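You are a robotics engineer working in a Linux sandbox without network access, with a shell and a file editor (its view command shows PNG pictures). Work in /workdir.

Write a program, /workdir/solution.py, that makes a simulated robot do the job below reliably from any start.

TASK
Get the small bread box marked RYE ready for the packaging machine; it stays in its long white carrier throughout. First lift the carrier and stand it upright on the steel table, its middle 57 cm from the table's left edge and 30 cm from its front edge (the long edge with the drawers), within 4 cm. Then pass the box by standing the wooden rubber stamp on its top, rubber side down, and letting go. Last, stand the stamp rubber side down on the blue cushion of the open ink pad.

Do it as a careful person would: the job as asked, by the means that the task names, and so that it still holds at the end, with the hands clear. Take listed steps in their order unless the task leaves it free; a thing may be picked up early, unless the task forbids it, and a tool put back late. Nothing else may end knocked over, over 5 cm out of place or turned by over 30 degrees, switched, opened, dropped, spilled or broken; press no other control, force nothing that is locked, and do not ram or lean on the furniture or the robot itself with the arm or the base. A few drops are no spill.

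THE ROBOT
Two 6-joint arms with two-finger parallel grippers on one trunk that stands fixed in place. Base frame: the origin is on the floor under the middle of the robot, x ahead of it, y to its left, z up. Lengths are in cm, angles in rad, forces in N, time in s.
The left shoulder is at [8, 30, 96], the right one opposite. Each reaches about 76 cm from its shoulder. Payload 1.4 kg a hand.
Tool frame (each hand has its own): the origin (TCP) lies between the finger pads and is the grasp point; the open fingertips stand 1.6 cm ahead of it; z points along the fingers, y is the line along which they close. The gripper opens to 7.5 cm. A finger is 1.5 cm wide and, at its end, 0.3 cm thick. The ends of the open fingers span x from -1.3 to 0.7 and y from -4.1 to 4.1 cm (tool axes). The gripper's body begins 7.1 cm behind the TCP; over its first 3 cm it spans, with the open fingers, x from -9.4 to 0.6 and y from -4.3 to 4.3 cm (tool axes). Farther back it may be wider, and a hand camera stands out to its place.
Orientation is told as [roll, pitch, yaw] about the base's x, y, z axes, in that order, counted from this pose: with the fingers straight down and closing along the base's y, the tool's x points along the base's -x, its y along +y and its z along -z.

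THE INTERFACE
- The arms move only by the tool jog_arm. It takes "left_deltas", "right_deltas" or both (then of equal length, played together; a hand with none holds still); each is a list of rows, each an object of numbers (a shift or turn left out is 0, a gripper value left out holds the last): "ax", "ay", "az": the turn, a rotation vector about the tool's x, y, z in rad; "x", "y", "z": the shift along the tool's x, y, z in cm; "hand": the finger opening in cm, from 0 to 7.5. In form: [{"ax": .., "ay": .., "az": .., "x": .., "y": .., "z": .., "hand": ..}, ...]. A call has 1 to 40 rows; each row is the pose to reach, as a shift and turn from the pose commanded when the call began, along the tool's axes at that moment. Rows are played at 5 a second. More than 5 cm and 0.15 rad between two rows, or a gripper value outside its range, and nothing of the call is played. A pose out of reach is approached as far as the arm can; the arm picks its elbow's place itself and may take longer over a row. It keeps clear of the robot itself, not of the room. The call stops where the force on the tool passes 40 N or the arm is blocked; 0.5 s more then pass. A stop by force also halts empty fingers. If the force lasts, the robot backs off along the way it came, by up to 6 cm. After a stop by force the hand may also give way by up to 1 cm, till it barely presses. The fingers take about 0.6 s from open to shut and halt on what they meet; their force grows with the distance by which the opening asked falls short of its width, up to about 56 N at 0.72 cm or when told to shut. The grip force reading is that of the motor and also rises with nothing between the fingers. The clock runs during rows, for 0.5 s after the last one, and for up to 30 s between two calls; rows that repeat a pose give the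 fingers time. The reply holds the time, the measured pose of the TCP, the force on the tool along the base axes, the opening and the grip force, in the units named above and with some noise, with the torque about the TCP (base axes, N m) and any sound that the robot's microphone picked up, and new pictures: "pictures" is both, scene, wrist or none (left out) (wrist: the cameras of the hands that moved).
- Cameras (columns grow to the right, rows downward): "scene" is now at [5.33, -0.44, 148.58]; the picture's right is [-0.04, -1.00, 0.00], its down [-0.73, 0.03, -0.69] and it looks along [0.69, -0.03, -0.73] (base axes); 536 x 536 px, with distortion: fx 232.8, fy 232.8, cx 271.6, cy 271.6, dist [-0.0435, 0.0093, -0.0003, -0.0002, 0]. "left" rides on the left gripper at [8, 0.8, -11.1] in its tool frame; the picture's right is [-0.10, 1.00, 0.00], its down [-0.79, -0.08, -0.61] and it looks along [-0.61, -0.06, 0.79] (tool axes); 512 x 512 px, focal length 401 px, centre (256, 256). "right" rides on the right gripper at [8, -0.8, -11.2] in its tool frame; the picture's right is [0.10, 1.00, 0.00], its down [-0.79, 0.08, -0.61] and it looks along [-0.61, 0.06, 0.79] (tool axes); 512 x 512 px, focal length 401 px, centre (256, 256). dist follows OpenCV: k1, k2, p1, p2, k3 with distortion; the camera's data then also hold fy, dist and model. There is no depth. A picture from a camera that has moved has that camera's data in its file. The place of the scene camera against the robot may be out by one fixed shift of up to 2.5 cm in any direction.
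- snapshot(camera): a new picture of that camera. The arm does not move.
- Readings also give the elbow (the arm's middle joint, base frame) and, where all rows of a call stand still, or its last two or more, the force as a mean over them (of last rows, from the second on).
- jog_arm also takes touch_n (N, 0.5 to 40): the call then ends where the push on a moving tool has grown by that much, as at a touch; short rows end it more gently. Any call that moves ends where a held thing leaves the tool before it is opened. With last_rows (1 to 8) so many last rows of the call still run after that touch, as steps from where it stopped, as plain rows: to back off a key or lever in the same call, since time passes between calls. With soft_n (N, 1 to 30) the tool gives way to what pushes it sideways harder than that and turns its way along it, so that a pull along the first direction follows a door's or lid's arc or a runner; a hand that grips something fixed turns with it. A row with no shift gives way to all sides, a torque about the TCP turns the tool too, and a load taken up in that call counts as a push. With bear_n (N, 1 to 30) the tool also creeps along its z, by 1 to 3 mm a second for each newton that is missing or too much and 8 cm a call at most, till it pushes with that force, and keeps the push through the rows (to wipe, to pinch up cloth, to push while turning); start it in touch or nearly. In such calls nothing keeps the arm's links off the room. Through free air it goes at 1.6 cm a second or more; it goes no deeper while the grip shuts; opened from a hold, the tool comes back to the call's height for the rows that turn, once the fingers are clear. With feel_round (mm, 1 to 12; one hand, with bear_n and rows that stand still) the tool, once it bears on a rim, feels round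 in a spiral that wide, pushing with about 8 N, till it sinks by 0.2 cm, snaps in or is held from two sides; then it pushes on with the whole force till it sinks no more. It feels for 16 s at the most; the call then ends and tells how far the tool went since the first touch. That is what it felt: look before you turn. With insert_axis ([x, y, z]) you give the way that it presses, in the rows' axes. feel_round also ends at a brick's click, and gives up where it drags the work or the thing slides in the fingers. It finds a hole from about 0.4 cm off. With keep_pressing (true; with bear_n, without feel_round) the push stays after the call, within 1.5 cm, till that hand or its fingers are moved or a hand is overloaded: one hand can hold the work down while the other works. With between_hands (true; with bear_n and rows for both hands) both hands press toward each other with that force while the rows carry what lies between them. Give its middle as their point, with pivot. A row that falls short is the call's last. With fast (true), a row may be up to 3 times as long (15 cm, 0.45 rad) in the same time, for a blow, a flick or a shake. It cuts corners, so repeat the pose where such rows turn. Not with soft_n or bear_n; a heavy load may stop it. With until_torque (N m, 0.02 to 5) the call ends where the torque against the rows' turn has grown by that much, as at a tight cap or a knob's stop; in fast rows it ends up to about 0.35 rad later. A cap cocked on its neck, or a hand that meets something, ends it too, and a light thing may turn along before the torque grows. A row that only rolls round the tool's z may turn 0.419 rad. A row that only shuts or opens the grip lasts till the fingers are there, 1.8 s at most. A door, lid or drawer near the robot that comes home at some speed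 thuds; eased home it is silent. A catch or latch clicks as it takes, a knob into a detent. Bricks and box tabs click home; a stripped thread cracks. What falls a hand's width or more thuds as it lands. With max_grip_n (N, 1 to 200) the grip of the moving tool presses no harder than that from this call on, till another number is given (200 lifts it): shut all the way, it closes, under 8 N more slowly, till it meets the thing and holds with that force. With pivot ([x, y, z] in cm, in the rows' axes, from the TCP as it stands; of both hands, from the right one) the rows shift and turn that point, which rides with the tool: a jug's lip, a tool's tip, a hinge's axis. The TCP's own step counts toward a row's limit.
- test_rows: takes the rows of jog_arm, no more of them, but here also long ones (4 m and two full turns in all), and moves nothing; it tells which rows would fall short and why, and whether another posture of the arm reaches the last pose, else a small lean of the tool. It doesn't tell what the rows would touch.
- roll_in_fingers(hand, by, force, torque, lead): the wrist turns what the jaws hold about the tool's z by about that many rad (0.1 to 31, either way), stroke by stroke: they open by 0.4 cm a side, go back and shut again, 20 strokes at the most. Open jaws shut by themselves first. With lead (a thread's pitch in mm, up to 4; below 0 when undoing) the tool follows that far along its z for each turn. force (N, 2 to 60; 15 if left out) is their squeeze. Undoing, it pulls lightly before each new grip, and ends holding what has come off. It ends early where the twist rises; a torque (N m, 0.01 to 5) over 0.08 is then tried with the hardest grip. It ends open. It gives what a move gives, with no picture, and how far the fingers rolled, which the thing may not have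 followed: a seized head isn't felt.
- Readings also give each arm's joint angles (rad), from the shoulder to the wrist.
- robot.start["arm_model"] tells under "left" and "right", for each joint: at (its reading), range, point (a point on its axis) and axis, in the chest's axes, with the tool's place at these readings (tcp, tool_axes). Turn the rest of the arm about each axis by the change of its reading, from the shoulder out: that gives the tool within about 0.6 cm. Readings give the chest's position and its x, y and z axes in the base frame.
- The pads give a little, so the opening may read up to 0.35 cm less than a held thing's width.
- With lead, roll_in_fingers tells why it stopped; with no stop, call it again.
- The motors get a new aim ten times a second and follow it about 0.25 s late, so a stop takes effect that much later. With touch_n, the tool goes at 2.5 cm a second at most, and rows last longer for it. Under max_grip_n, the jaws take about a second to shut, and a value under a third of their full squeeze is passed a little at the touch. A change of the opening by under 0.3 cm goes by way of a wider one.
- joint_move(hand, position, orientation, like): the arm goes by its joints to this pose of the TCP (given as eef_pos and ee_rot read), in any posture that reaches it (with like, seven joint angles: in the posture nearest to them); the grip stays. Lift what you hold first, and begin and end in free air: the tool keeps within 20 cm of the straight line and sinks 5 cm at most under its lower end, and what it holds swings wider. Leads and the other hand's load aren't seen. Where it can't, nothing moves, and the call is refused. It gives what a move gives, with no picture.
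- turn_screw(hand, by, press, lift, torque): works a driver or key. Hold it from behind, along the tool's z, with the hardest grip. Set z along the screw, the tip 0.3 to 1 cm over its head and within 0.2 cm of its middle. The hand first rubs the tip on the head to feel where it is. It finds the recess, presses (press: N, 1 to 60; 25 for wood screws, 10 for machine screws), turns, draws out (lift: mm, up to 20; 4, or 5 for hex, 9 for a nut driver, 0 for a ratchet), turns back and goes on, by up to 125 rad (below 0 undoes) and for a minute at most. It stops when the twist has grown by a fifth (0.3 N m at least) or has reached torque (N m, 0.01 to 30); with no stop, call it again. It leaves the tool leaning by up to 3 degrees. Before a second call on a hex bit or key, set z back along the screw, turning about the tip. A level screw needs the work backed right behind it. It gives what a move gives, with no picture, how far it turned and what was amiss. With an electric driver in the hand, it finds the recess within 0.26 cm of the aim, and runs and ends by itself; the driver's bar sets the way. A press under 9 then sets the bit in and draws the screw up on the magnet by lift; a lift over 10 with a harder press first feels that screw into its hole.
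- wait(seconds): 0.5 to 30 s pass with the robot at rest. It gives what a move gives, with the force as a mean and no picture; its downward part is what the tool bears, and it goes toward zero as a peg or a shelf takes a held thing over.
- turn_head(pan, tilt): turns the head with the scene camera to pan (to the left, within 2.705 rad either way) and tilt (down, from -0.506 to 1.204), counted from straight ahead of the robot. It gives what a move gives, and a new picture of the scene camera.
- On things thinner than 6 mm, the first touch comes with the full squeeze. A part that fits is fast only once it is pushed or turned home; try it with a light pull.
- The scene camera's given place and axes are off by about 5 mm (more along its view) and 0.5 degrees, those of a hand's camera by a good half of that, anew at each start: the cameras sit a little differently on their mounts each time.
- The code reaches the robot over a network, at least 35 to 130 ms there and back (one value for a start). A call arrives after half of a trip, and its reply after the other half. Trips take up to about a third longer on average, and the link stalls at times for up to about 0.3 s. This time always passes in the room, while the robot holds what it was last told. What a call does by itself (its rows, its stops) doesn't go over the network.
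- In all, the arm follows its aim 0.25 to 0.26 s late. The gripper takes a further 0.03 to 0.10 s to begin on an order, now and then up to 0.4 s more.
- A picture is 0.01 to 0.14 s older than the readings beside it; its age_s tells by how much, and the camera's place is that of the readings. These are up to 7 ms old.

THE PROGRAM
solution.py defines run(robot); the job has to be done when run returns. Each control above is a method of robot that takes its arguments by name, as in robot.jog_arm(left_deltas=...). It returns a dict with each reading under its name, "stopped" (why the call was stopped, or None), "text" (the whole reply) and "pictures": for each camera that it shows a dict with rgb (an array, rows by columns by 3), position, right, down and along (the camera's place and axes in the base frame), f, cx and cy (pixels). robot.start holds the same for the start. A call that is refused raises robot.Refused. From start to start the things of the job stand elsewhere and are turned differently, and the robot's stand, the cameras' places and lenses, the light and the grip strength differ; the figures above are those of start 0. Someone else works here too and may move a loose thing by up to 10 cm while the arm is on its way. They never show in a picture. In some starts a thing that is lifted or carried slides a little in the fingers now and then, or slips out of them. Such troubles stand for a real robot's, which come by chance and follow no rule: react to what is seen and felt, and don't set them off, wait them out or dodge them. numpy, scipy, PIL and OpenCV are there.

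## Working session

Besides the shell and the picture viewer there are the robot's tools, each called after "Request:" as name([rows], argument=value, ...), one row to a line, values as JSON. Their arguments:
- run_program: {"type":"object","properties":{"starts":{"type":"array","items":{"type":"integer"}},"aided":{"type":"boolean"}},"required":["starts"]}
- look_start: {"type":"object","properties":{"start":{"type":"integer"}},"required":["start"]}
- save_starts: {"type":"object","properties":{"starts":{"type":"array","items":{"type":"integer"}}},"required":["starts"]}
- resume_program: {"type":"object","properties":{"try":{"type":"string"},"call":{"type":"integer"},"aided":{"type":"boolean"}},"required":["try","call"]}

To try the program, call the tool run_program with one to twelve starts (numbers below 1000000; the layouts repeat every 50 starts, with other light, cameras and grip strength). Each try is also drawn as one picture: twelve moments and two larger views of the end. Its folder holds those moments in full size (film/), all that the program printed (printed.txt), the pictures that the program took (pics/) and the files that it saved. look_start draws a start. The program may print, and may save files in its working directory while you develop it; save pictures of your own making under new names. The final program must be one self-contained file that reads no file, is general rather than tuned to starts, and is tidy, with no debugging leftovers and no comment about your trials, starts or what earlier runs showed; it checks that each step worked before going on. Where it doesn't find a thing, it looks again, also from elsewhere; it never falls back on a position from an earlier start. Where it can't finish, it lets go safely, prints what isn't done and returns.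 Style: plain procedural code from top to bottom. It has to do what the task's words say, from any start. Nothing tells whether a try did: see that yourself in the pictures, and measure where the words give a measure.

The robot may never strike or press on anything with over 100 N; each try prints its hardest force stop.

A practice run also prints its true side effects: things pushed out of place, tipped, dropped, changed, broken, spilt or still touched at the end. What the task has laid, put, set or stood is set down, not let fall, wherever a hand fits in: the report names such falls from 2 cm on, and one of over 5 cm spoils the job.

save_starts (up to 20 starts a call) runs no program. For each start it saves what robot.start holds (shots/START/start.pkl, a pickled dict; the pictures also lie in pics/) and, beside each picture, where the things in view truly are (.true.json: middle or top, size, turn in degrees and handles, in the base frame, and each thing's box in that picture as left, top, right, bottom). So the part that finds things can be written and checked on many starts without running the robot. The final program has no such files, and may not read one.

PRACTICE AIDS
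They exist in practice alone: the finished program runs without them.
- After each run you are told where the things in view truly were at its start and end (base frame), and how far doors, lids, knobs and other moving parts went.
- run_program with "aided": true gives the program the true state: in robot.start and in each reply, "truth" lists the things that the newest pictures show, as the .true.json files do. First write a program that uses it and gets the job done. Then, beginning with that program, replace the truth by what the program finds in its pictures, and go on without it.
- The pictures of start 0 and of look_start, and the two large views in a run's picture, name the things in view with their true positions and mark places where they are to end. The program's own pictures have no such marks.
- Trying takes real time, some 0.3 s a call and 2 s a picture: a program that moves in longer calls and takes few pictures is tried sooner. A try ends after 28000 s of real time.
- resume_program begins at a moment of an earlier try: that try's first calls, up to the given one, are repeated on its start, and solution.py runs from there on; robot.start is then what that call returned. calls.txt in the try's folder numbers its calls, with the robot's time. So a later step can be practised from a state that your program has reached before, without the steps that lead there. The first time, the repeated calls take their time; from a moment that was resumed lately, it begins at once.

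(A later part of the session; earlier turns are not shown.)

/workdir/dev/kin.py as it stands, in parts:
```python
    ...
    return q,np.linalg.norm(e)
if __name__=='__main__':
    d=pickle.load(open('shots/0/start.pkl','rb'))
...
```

View /workdir/dev/m.png

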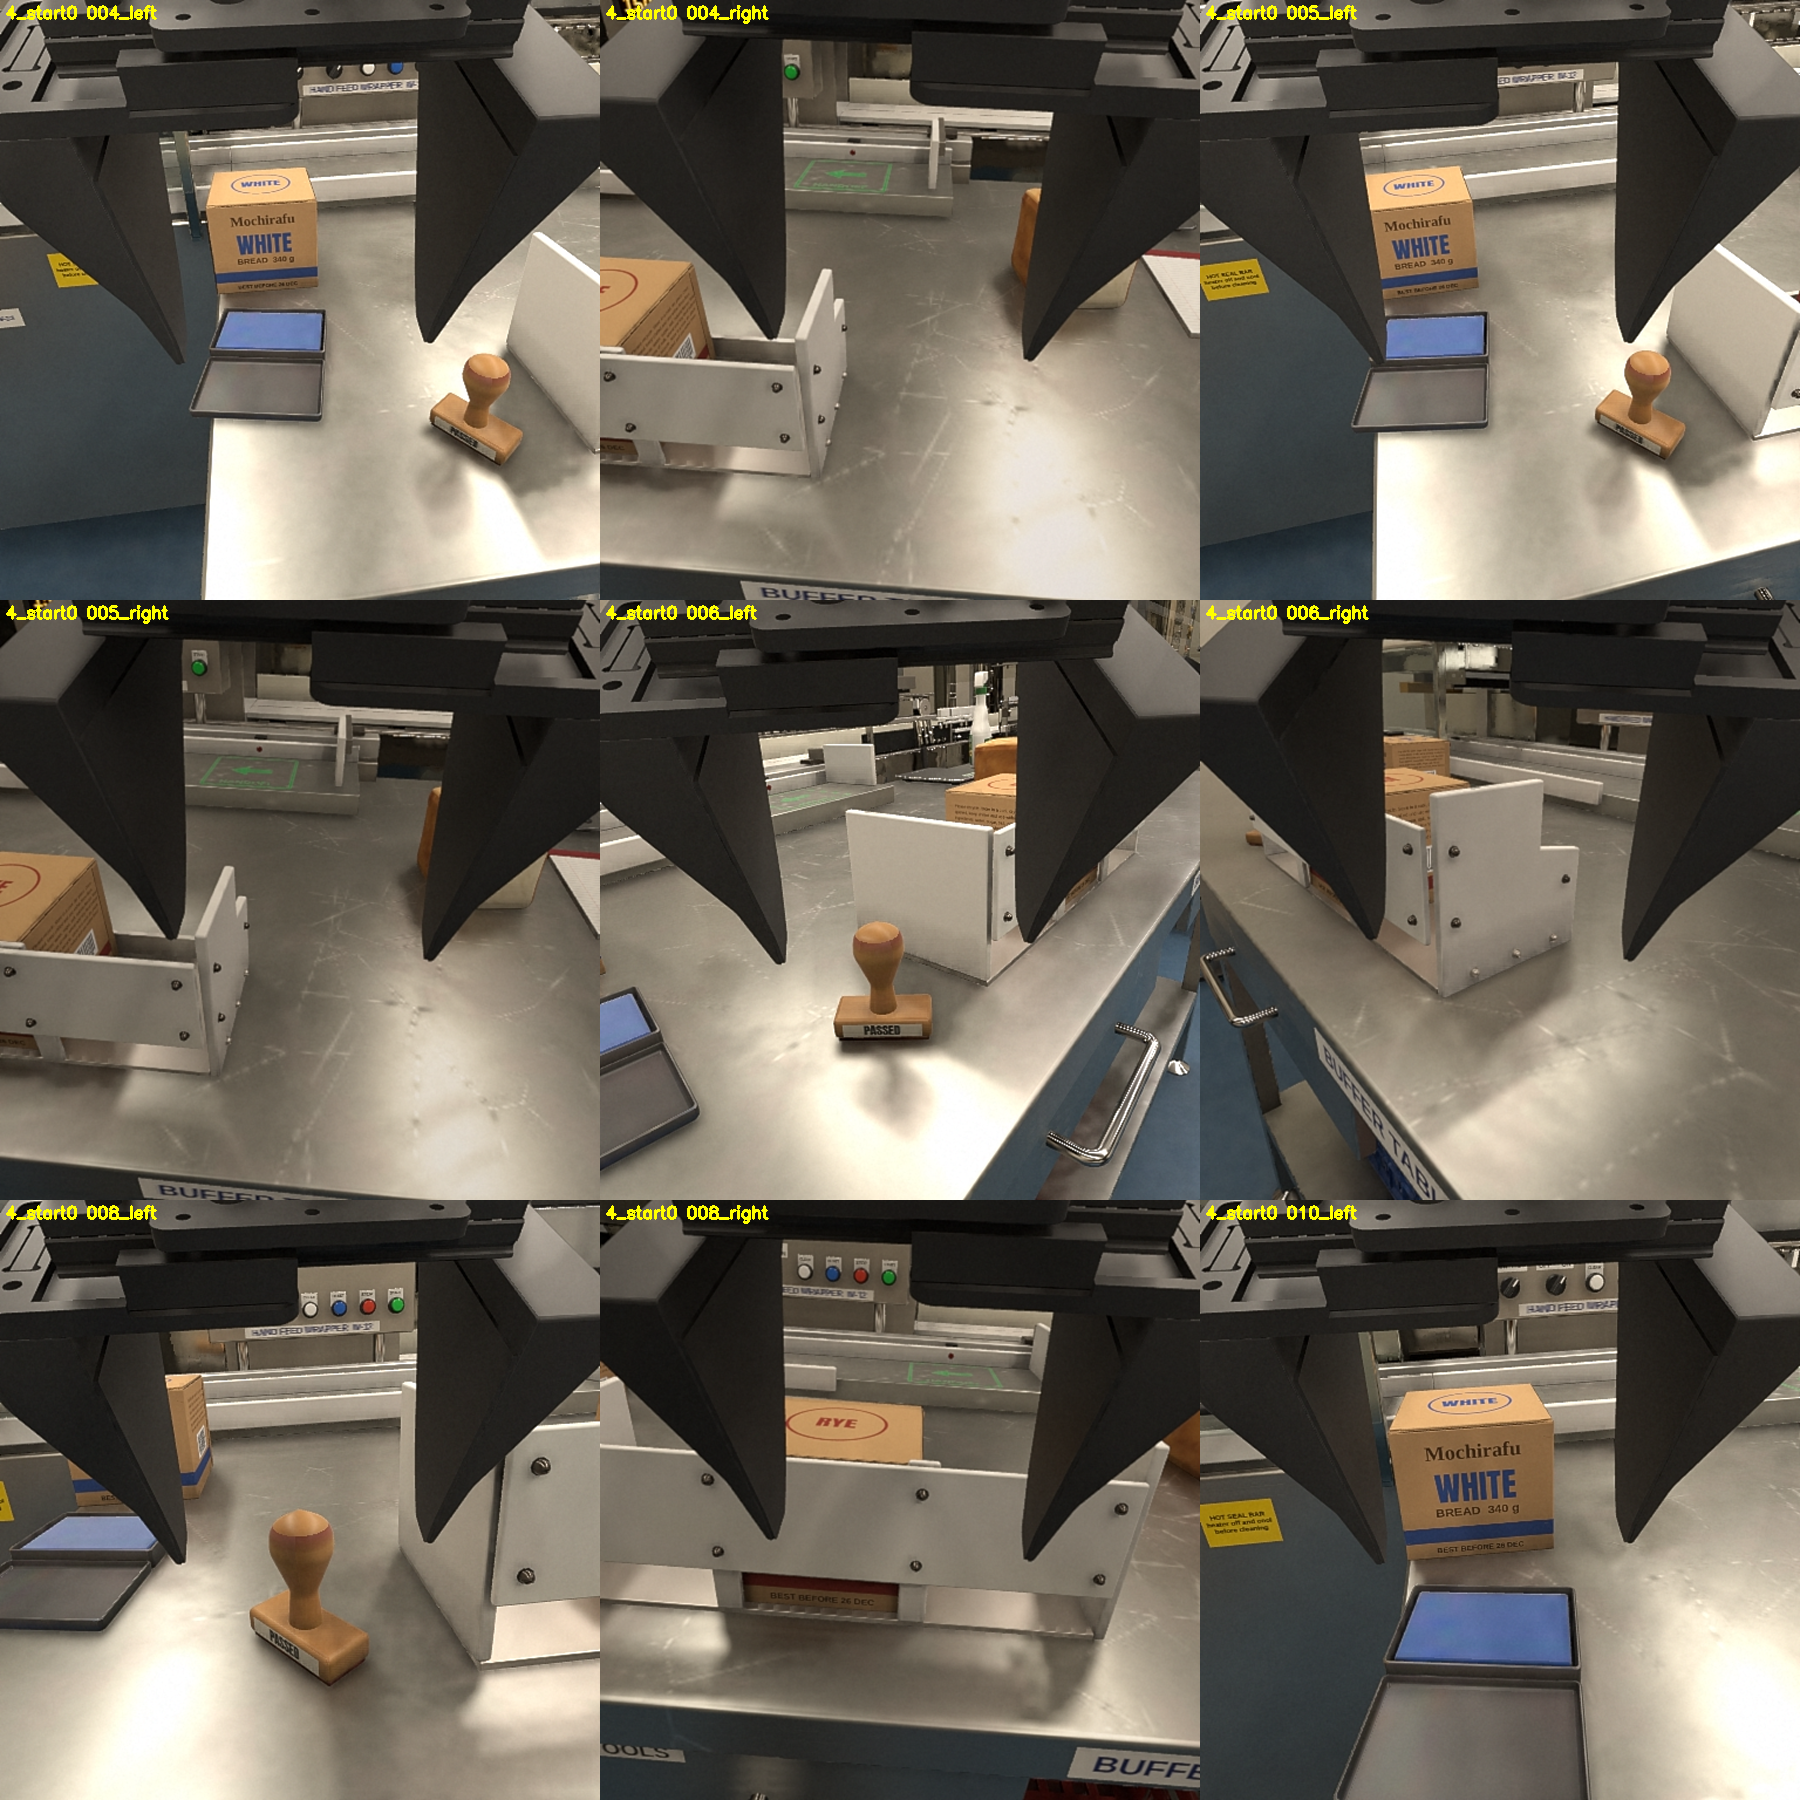

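View /workdir/runs/004_start0/film.png

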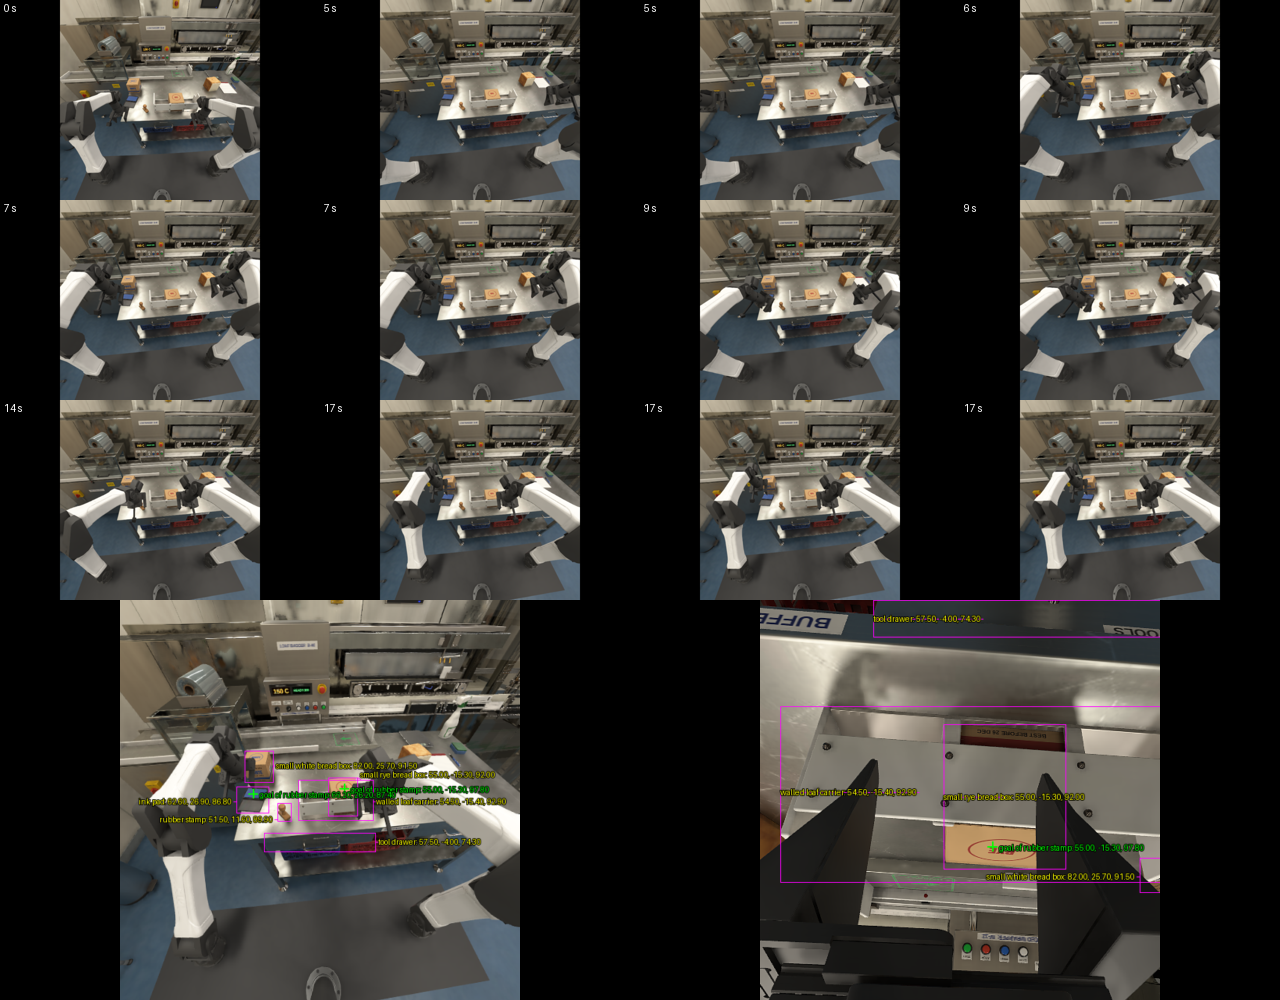

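```bash
cd /workdir; cat > dev/cam.py <<'E'
import numpy as np, json, pickle, cv2
from scipy.spatial.transform import Rotation as Rot
def axes(c): return np.array([c['right'],c['down'],c['along']],float)
def proj(c,P):
    X=(np.asarray(P,float)-np.array(c['position']))@axes(c).T
    x,y=X[...,0]/X[...,2],X[...,1]/X[...,2]
    if 'dist' in c:
        k1,k2,p1,p2,k3=c['dist'];r=x*x+y*y;g=1+k1*r+k2*r*r+k3*r**3
        x,y=x*g+2*p1*x*y+p2*(r+2*x*x),y*g+p1*(r+2*y*y)+2*p2*x*y
    return np.stack([c['f']*x+c['cx'],c.get('fy',c['f'])*y+c['cy']],-1)
def corners(t):
    s=np.array(t['size'])/2;a=np.radians(t['yaw']);R=Rot.from_euler('z',a).as_matrix()
    g=np.array([[i,j,k] for i in(-1,1) for j in(-1,1) for k in(-1,1)])
    return np.array(t['centre'])+(g*s)@R.T
def load(path):
    c=json.load(open(path+'.json'));c['rgb']=cv2.imread(path+'.png')[...,::-1].copy();return c
E
cat > dev/cal.py <<'E'
from cam import *
from scipy.optimize import least_squares
for s in range(30):
    d=pickle.load(open(f'../shots/{s}/start.pkl','rb'));c=d['pictures']['scene']
    T=[t for t in json.load(open(f'../shots/{s}/pics/000_scene.true.json'))['things'] if 'size' in t and 'centre' in t]
    def res(x):
        e=dict(c);e['position']=c['position']+x[:3]
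        o=[]
        for t in T:
            u=proj(e,corners(t));o+=list(np.r_[u.min(0),u.max(0)]-t['box'])
        return np.array(o)
    r=least_squares(res,np.zeros(3))
    print(s,np.round(r.x,2),np.round(res(np.zeros(3))[:4],1),np.round(np.std(r.fun),2),np.round(c['dist'],3),c['cx'],c['cy'])
E
cd dev; python3 cal.py
```

```text
0 [-4.06 -0.12  2.4 ] [-1.1 -3.2 12.   9.1] 2.66 [-0.044  0.009 -0.    -0.     0.   ] 271.6 271.6
1 [-2.32 -0.23  1.67] [-1.  -1.8  9.7  5.4] 2.63 [-0.044  0.009 -0.    -0.     0.   ] 271.6 271.6
2 [-1.61 -0.27  1.25] [-1.  -9.4  8.8  5.7] 3.59 [-0.044  0.009 -0.    -0.     0.   ] 271.6 271.6
3 [-2.75  0.06  1.31] [-2.6 -4.6  4.2  9.1] 6.11 [-0.044  0.009 -0.    -0.     0.   ] 271.6 271.6
4 [-1.75  0.3   0.4 ] [-2.2  1.2  0.   8.4] 4.7 [-0.044  0.009 -0.    -0.     0.   ] 271.6 271.6
5 [-1.99 -0.14  1.2 ] [-0.7 -4.8  7.9  5.3] 2.97 [-0.044  0.009 -0.    -0.     0.   ] 271.6 271.6Traceback (most recent call last):
  File "/workdir/dev/cal.py", line 12, in <module>
    r=least_squares(res,np.zeros(3))
    return func(*args, **kwargs)
    vector_fun = VectorFunction(
        fun_wrapped,
    ...<6 lines>...
        workers=workers
    )
    self._update_fun()
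    ~~~~~~~~~~~~~~~~^^
    self.f = self.fun_wrapped(xp_copy(self.x))
             ~~~~~~~~~~~~~~~~^^^^^^^^^^^^^^^^^
    return np.atleast_1d(self.fun(x))
                         ~~~~~~~~^^^
    return self.f(x, *self.args, **self.kwargs)
           ~~~~~~^^^^^^^^^^^^^^^^^^^^^^^^^^^^^^
  File "/workdir/dev/cal.py", line 10, in res
    u=proj(e,corners(t));o+=list(np.r_[u.min(0),u.max(0)]-t['box'])
                                                          ~^^^^^^^
KeyError: 'box'
```

```bash
cd /workdir/dev; sed -i "s/if 'size' in t and 'centre' in t\]/if 'bread box' in t['name'] and 'box' in t]/" cal.py; python3 cal.py; python3 - <<'E'
from cam import *
import glob
T=json.load(open('../shots/0/pics/000_scene.true.json'))['things']
ims=[]
for n in ['004_left','004_right','006_left','006_right','008_left','008_right']:
    c=load('../runs/004_start0/pics/'+n);im=cv2.resize(c['rgb'],None,fx=1.25,fy=1.25)
    for t in T:
        if 'size' in t and 'centre' in t:
            C=corners(t)
            if ((C-c['position'])@np.array(c['along'])).min()<1: continue
            u=(proj(c,C)*1.25).astype(int)
            for i in range(8):
                for b in (1,2,4):
                    if not i&b: cv2.line(im,tuple(map(int,u[i])),tuple(map(int,u[i|b])),(0,255,0),1)
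    ims.append(im[::-1,::-1])
cv2.imwrite('m.png',np.vstack([np.hstack(ims[:3]),np.hstack(ims[3:])])[...,::-1])
E
```

```text
0 [-2.18  0.18 -0.19] [-0.7  4.8  1.3  6.1] 0.36 [-0.044  0.009 -0.    -0.     0.   ] 271.6 271.6
1 [-0.65  0.39 -0.62] [-1.   2.7 -1.5  2.8] 0.07 [-0.044  0.009 -0.    -0.     0.   ] 271.6 271.6
2 [-0.28  0.15 -1.27] [-0.8  4.7 -1.3  3.8] 0.77 [-0.044  0.009 -0.    -0.     0.   ] 271.6 271.6
3 [-1.07  0.25 -0.49] [-1.   3.8 -0.2  4.6] 0.4 [-0.044  0.009 -0.    -0.     0.   ] 271.6 271.6
4 [-1.86  0.3  -0.55] [-2.4  6.  -0.5  5.1] 0.75 [-0.044  0.009 -0.    -0.     0.   ] 271.6 271.6
5 [-0.44  0.18 -1.33] [-0.4  3.5 -1.   3.6] 0.23 [-0.044  0.009 -0.    -0.     0.   ] 271.6 271.6
6 [-0.58 -0.55  0.11] [2.  0.9 1.4 1.7] 0.3 [-0.044  0.009 -0.    -0.     0.   ] 271.6 271.6
7 [-0.62  0.26 -1.68] [-0.8  6.6 -2.   6.3] 0.35 [-0.044  0.009 -0.    -0.     0.   ] 271.6 271.6
8 [-4.87  0.96  2.88] [-2.   3.1 -0.2  4.2] 3.05 [-0.044  0.009 -0.    -0.     0.   ] 271.6 271.6
9 [-0.26 -0.07 -0.68] [ 0.8  2.7 -0.2  2.5] 0.21 [-0.044  0.009 -0.    -0.     0.   ] 271.6 271.6
10 [-0.28  0.49 -1.52] [-2.5  3.4 -1.6  3.7] 0.65 [-0.044  0.009 -0.    -0.     0.   ] 271.6 271.6
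11 [-0.91  0.05 -0.36] [-0.3  3.5  0.3  3.5] 0.86 [-0.044  0.009 -0.    -0.     0.   ] 271.6 271.6
12 [-0.91  0.9  -0.08] [-4.1  2.4 -4.2  2.9] 0.41 [-0.044  0.009 -0.    -0.     0.   ] 271.6 271.6
13 [-1.13 -0.67 -0.07] [2.7 1.6 4.  3.6] 0.57 [-0.044  0.009 -0.    -0.     0.   ] 271.6 271.6
14 [-0.65  0.84 -1.21] [-2.3  3.6 -2.9  3.2] 0.26 [-0.044  0.009 -0.    -0.     0.   ] 271.6 271.6
15 [-0.82  0.85  0.69] [-3.3  0.3 -2.2  0.3] 0.4 [-0.044  0.009 -0.    -0.     0.   ] 271.6 271.6
16 [-0.34 -0.5  -0.17] [1.8 1.1 1.8 1.5] 0.42 [-0.044  0.009 -0.    -0.     0.   ] 271.6 271.6
17 [ 0.54 -0.57 -2.9 ] [ 1.7  4.9 -0.1  4.6] 0.48 [-0.044  0.009 -0.    -0.     0.   ] 271.6 271.6
18 [-1.37 -1.06 -0.23] [4.4 3.8 5.3 4.3] 0.11 [-0.044  0.009 -0.    -0.     0.   ] 271.6 271.6
19 [-1.15 -0.13 -0.29] [1.  2.2 1.6 3.8] 0.34 [-0.044  0.009 -0.    -0.     0.   ] 271.6 271.6
20 [ 0.6  -0.61 -2.14] [2.  3.5 0.9 3.4] 0.65 [-0.044  0.009 -0.    -0.     0.   ] 271.6 271.6
21 [-2.57  1.33  3.05] [-1.4  0.8 -1.7 -0.4] 4.42 [-0.044  0.009 -0.    -0.     0.   ] 271.6 271.6
22 [-0.6  -0.08  0.58] [0.3 0.3 0.7 0.6] 0.74 [-0.044  0.009 -0.    -0.     0.   ] 271.6 271.6
23 [-0.48 -0.58 -2.11] [1.2 6.3 0.8 6. ] 0.41 [-0.044  0.009 -0.    -0.     0.   ] 271.6 271.6
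24 [ 0.29 -0.44 -1.43] [1.7 3.1 1.2 1.7] 0.18 [-0.044  0.009 -0.    -0.     0.   ] 271.6 271.6
25 [-0.17  1.28  0.14] [-4.  -0.2 -5.1 -0.6] 1.14 [-0.044  0.009 -0.    -0.     0.   ] 271.6 271.6
26 [-0.17  0.25 -0.91] [-1.   3.3 -1.3  3.3] 0.6 [-0.044  0.009 -0.    -0.     0.   ] 271.6 271.6
27 [ 0.67 -0.81 -0.72] [3.9 0.  2.6 0.6] 0.5 [-0.044  0.009 -0.    -0.     0.   ] 271.6 271.6
28 [0.2  0.06 0.07] [-0.3 -0.5 -0.5 -0.5] 0.26 [-0.044  0.009 -0.    -0.     0.   ] 271.6 271.6
29 [-0.26  0.68 -0.48] [-2.7  1.9 -3.1  2. ] 0.11 [-0.044  0.009 -0.    -0.     0.   ] 271.6 271.6
```

View /workdir/dev/m.png

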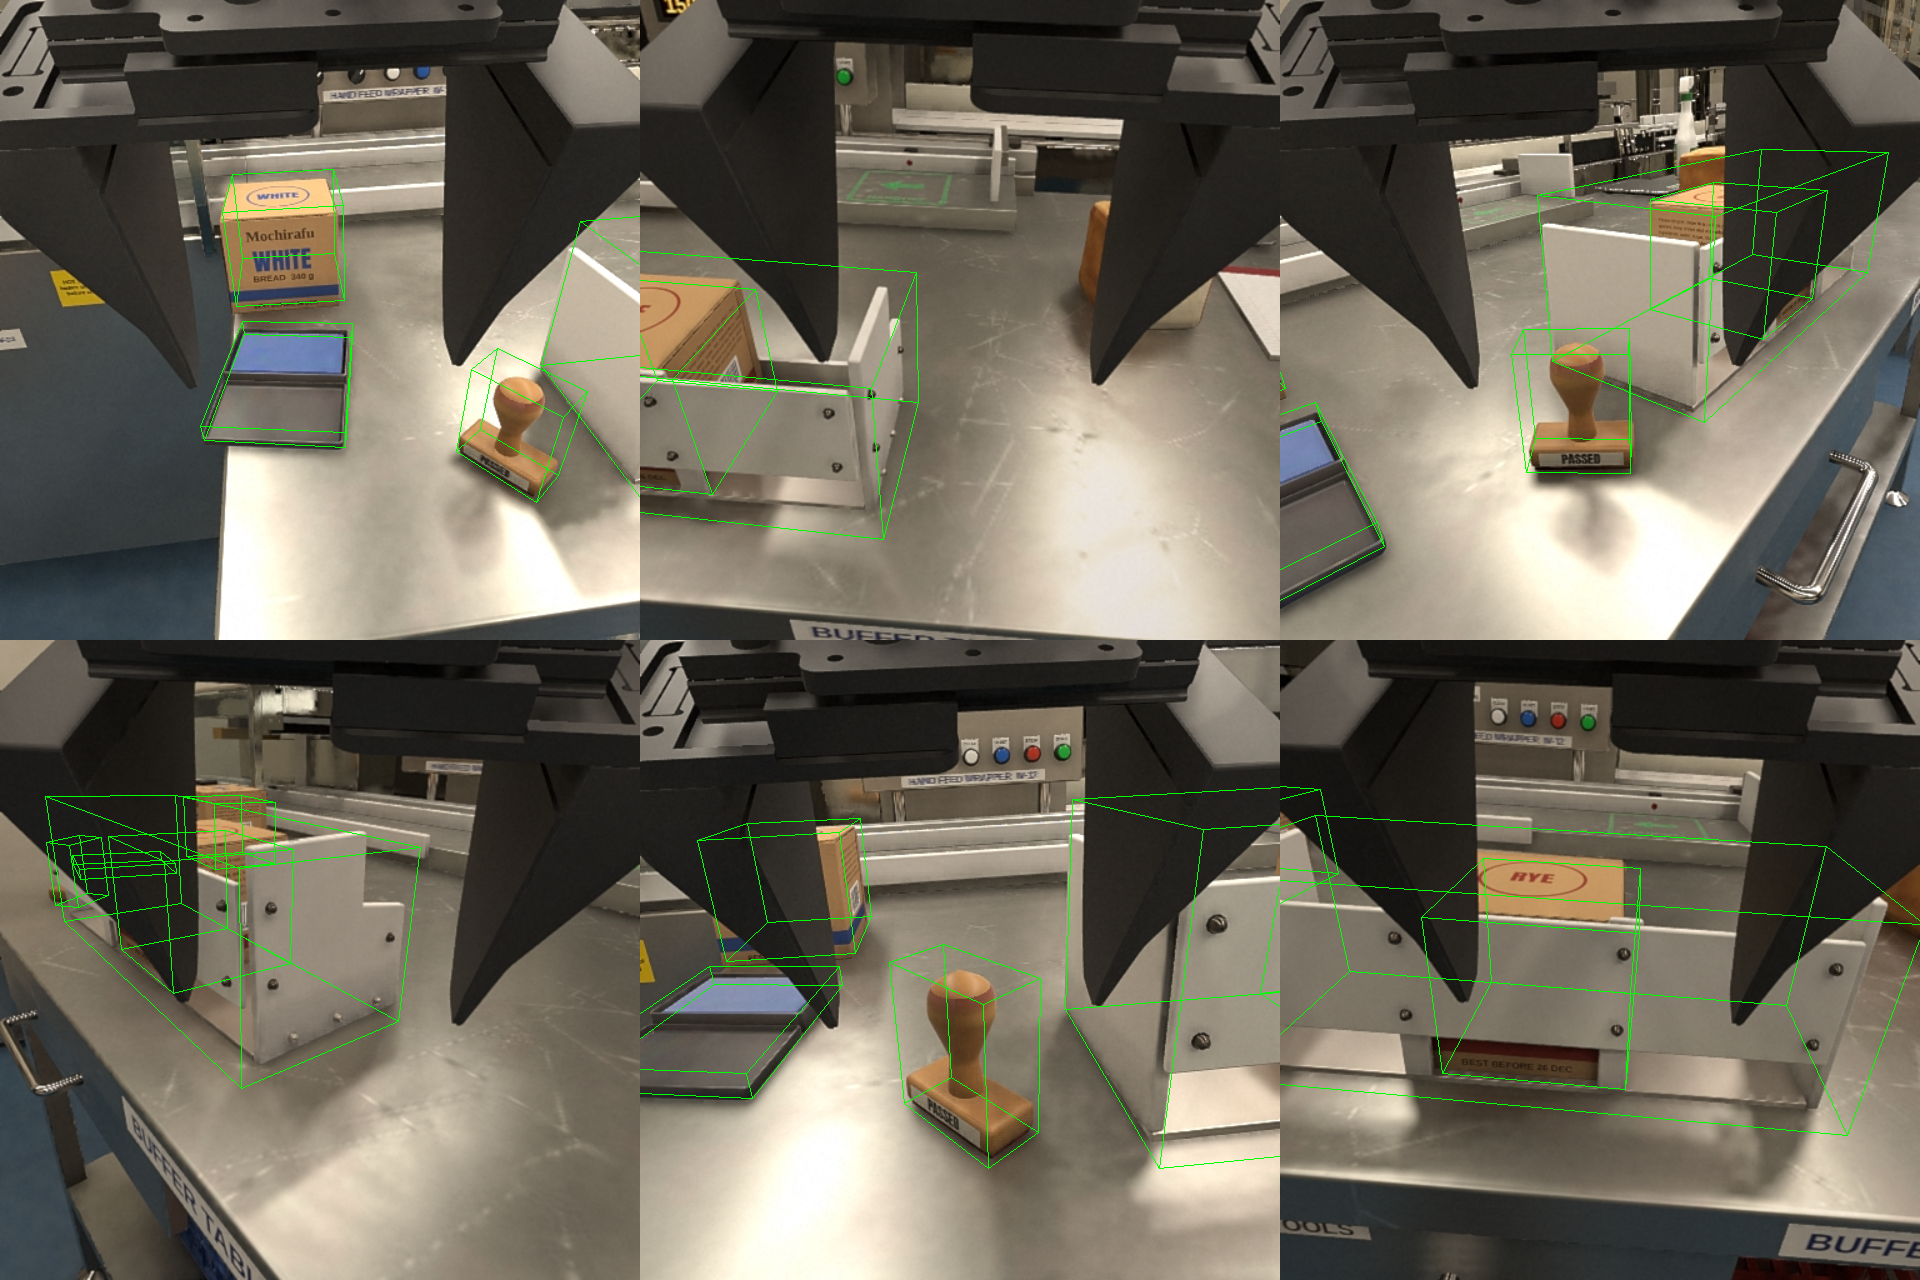

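```bash
cd /workdir/dev; cat > zoom.py <<'E'
import sys,cv2,numpy as np
# zoom.py file x0 y0 x1 y1 scale out  (coordinates in the picture turned upright for hand cameras)
def zoom(f,x0,y0,x1,y1,s,flip=True):
    im=cv2.imread(f)
    if flip: im=im[::-1,::-1]
    c=cv2.resize(im[y0:y1,x0:x1],None,fx=s,fy=s,interpolation=cv2.INTER_CUBIC)
    for x in range((x0+9)//10*10,x1,10):
        u=int((x-x0+.5)*s);cv2.line(c,(u,0),(u,8),(0,255,255),1)
        if x%20==0:cv2.putText(c,str(x),(u-14,22),0,.45,(0,255,255),1)
    for y in range((y0+9)//10*10,y1,10):
        u=int((y-y0+.5)*s);cv2.line(c,(0,u),(8,u),(0,255,255),1)
        if y%20==0:cv2.putText(c,str(y),(10,u+4),0,.45,(0,255,255),1)
    return c
if __name__=='__main__':
    a=sys.argv
    cv2.imwrite(a[7],zoom(a[1],*map(int,a[2:7]),flip='scene' not in a[1]))
E
P=../runs/004_start0/pics
python3 zoom.py $P/006_right.png 40 130 340 350 5 z1.png
python3 zoom.py $P/008_right.png 0 140 512 400 3 z2.png
python3 zoom.py $P/006_left.png 180 130 480 390 5 z3.png
python3 zoom.py $P/004_right.png 0 200 240 420 5 z4.png
```

```text
(no output)
```

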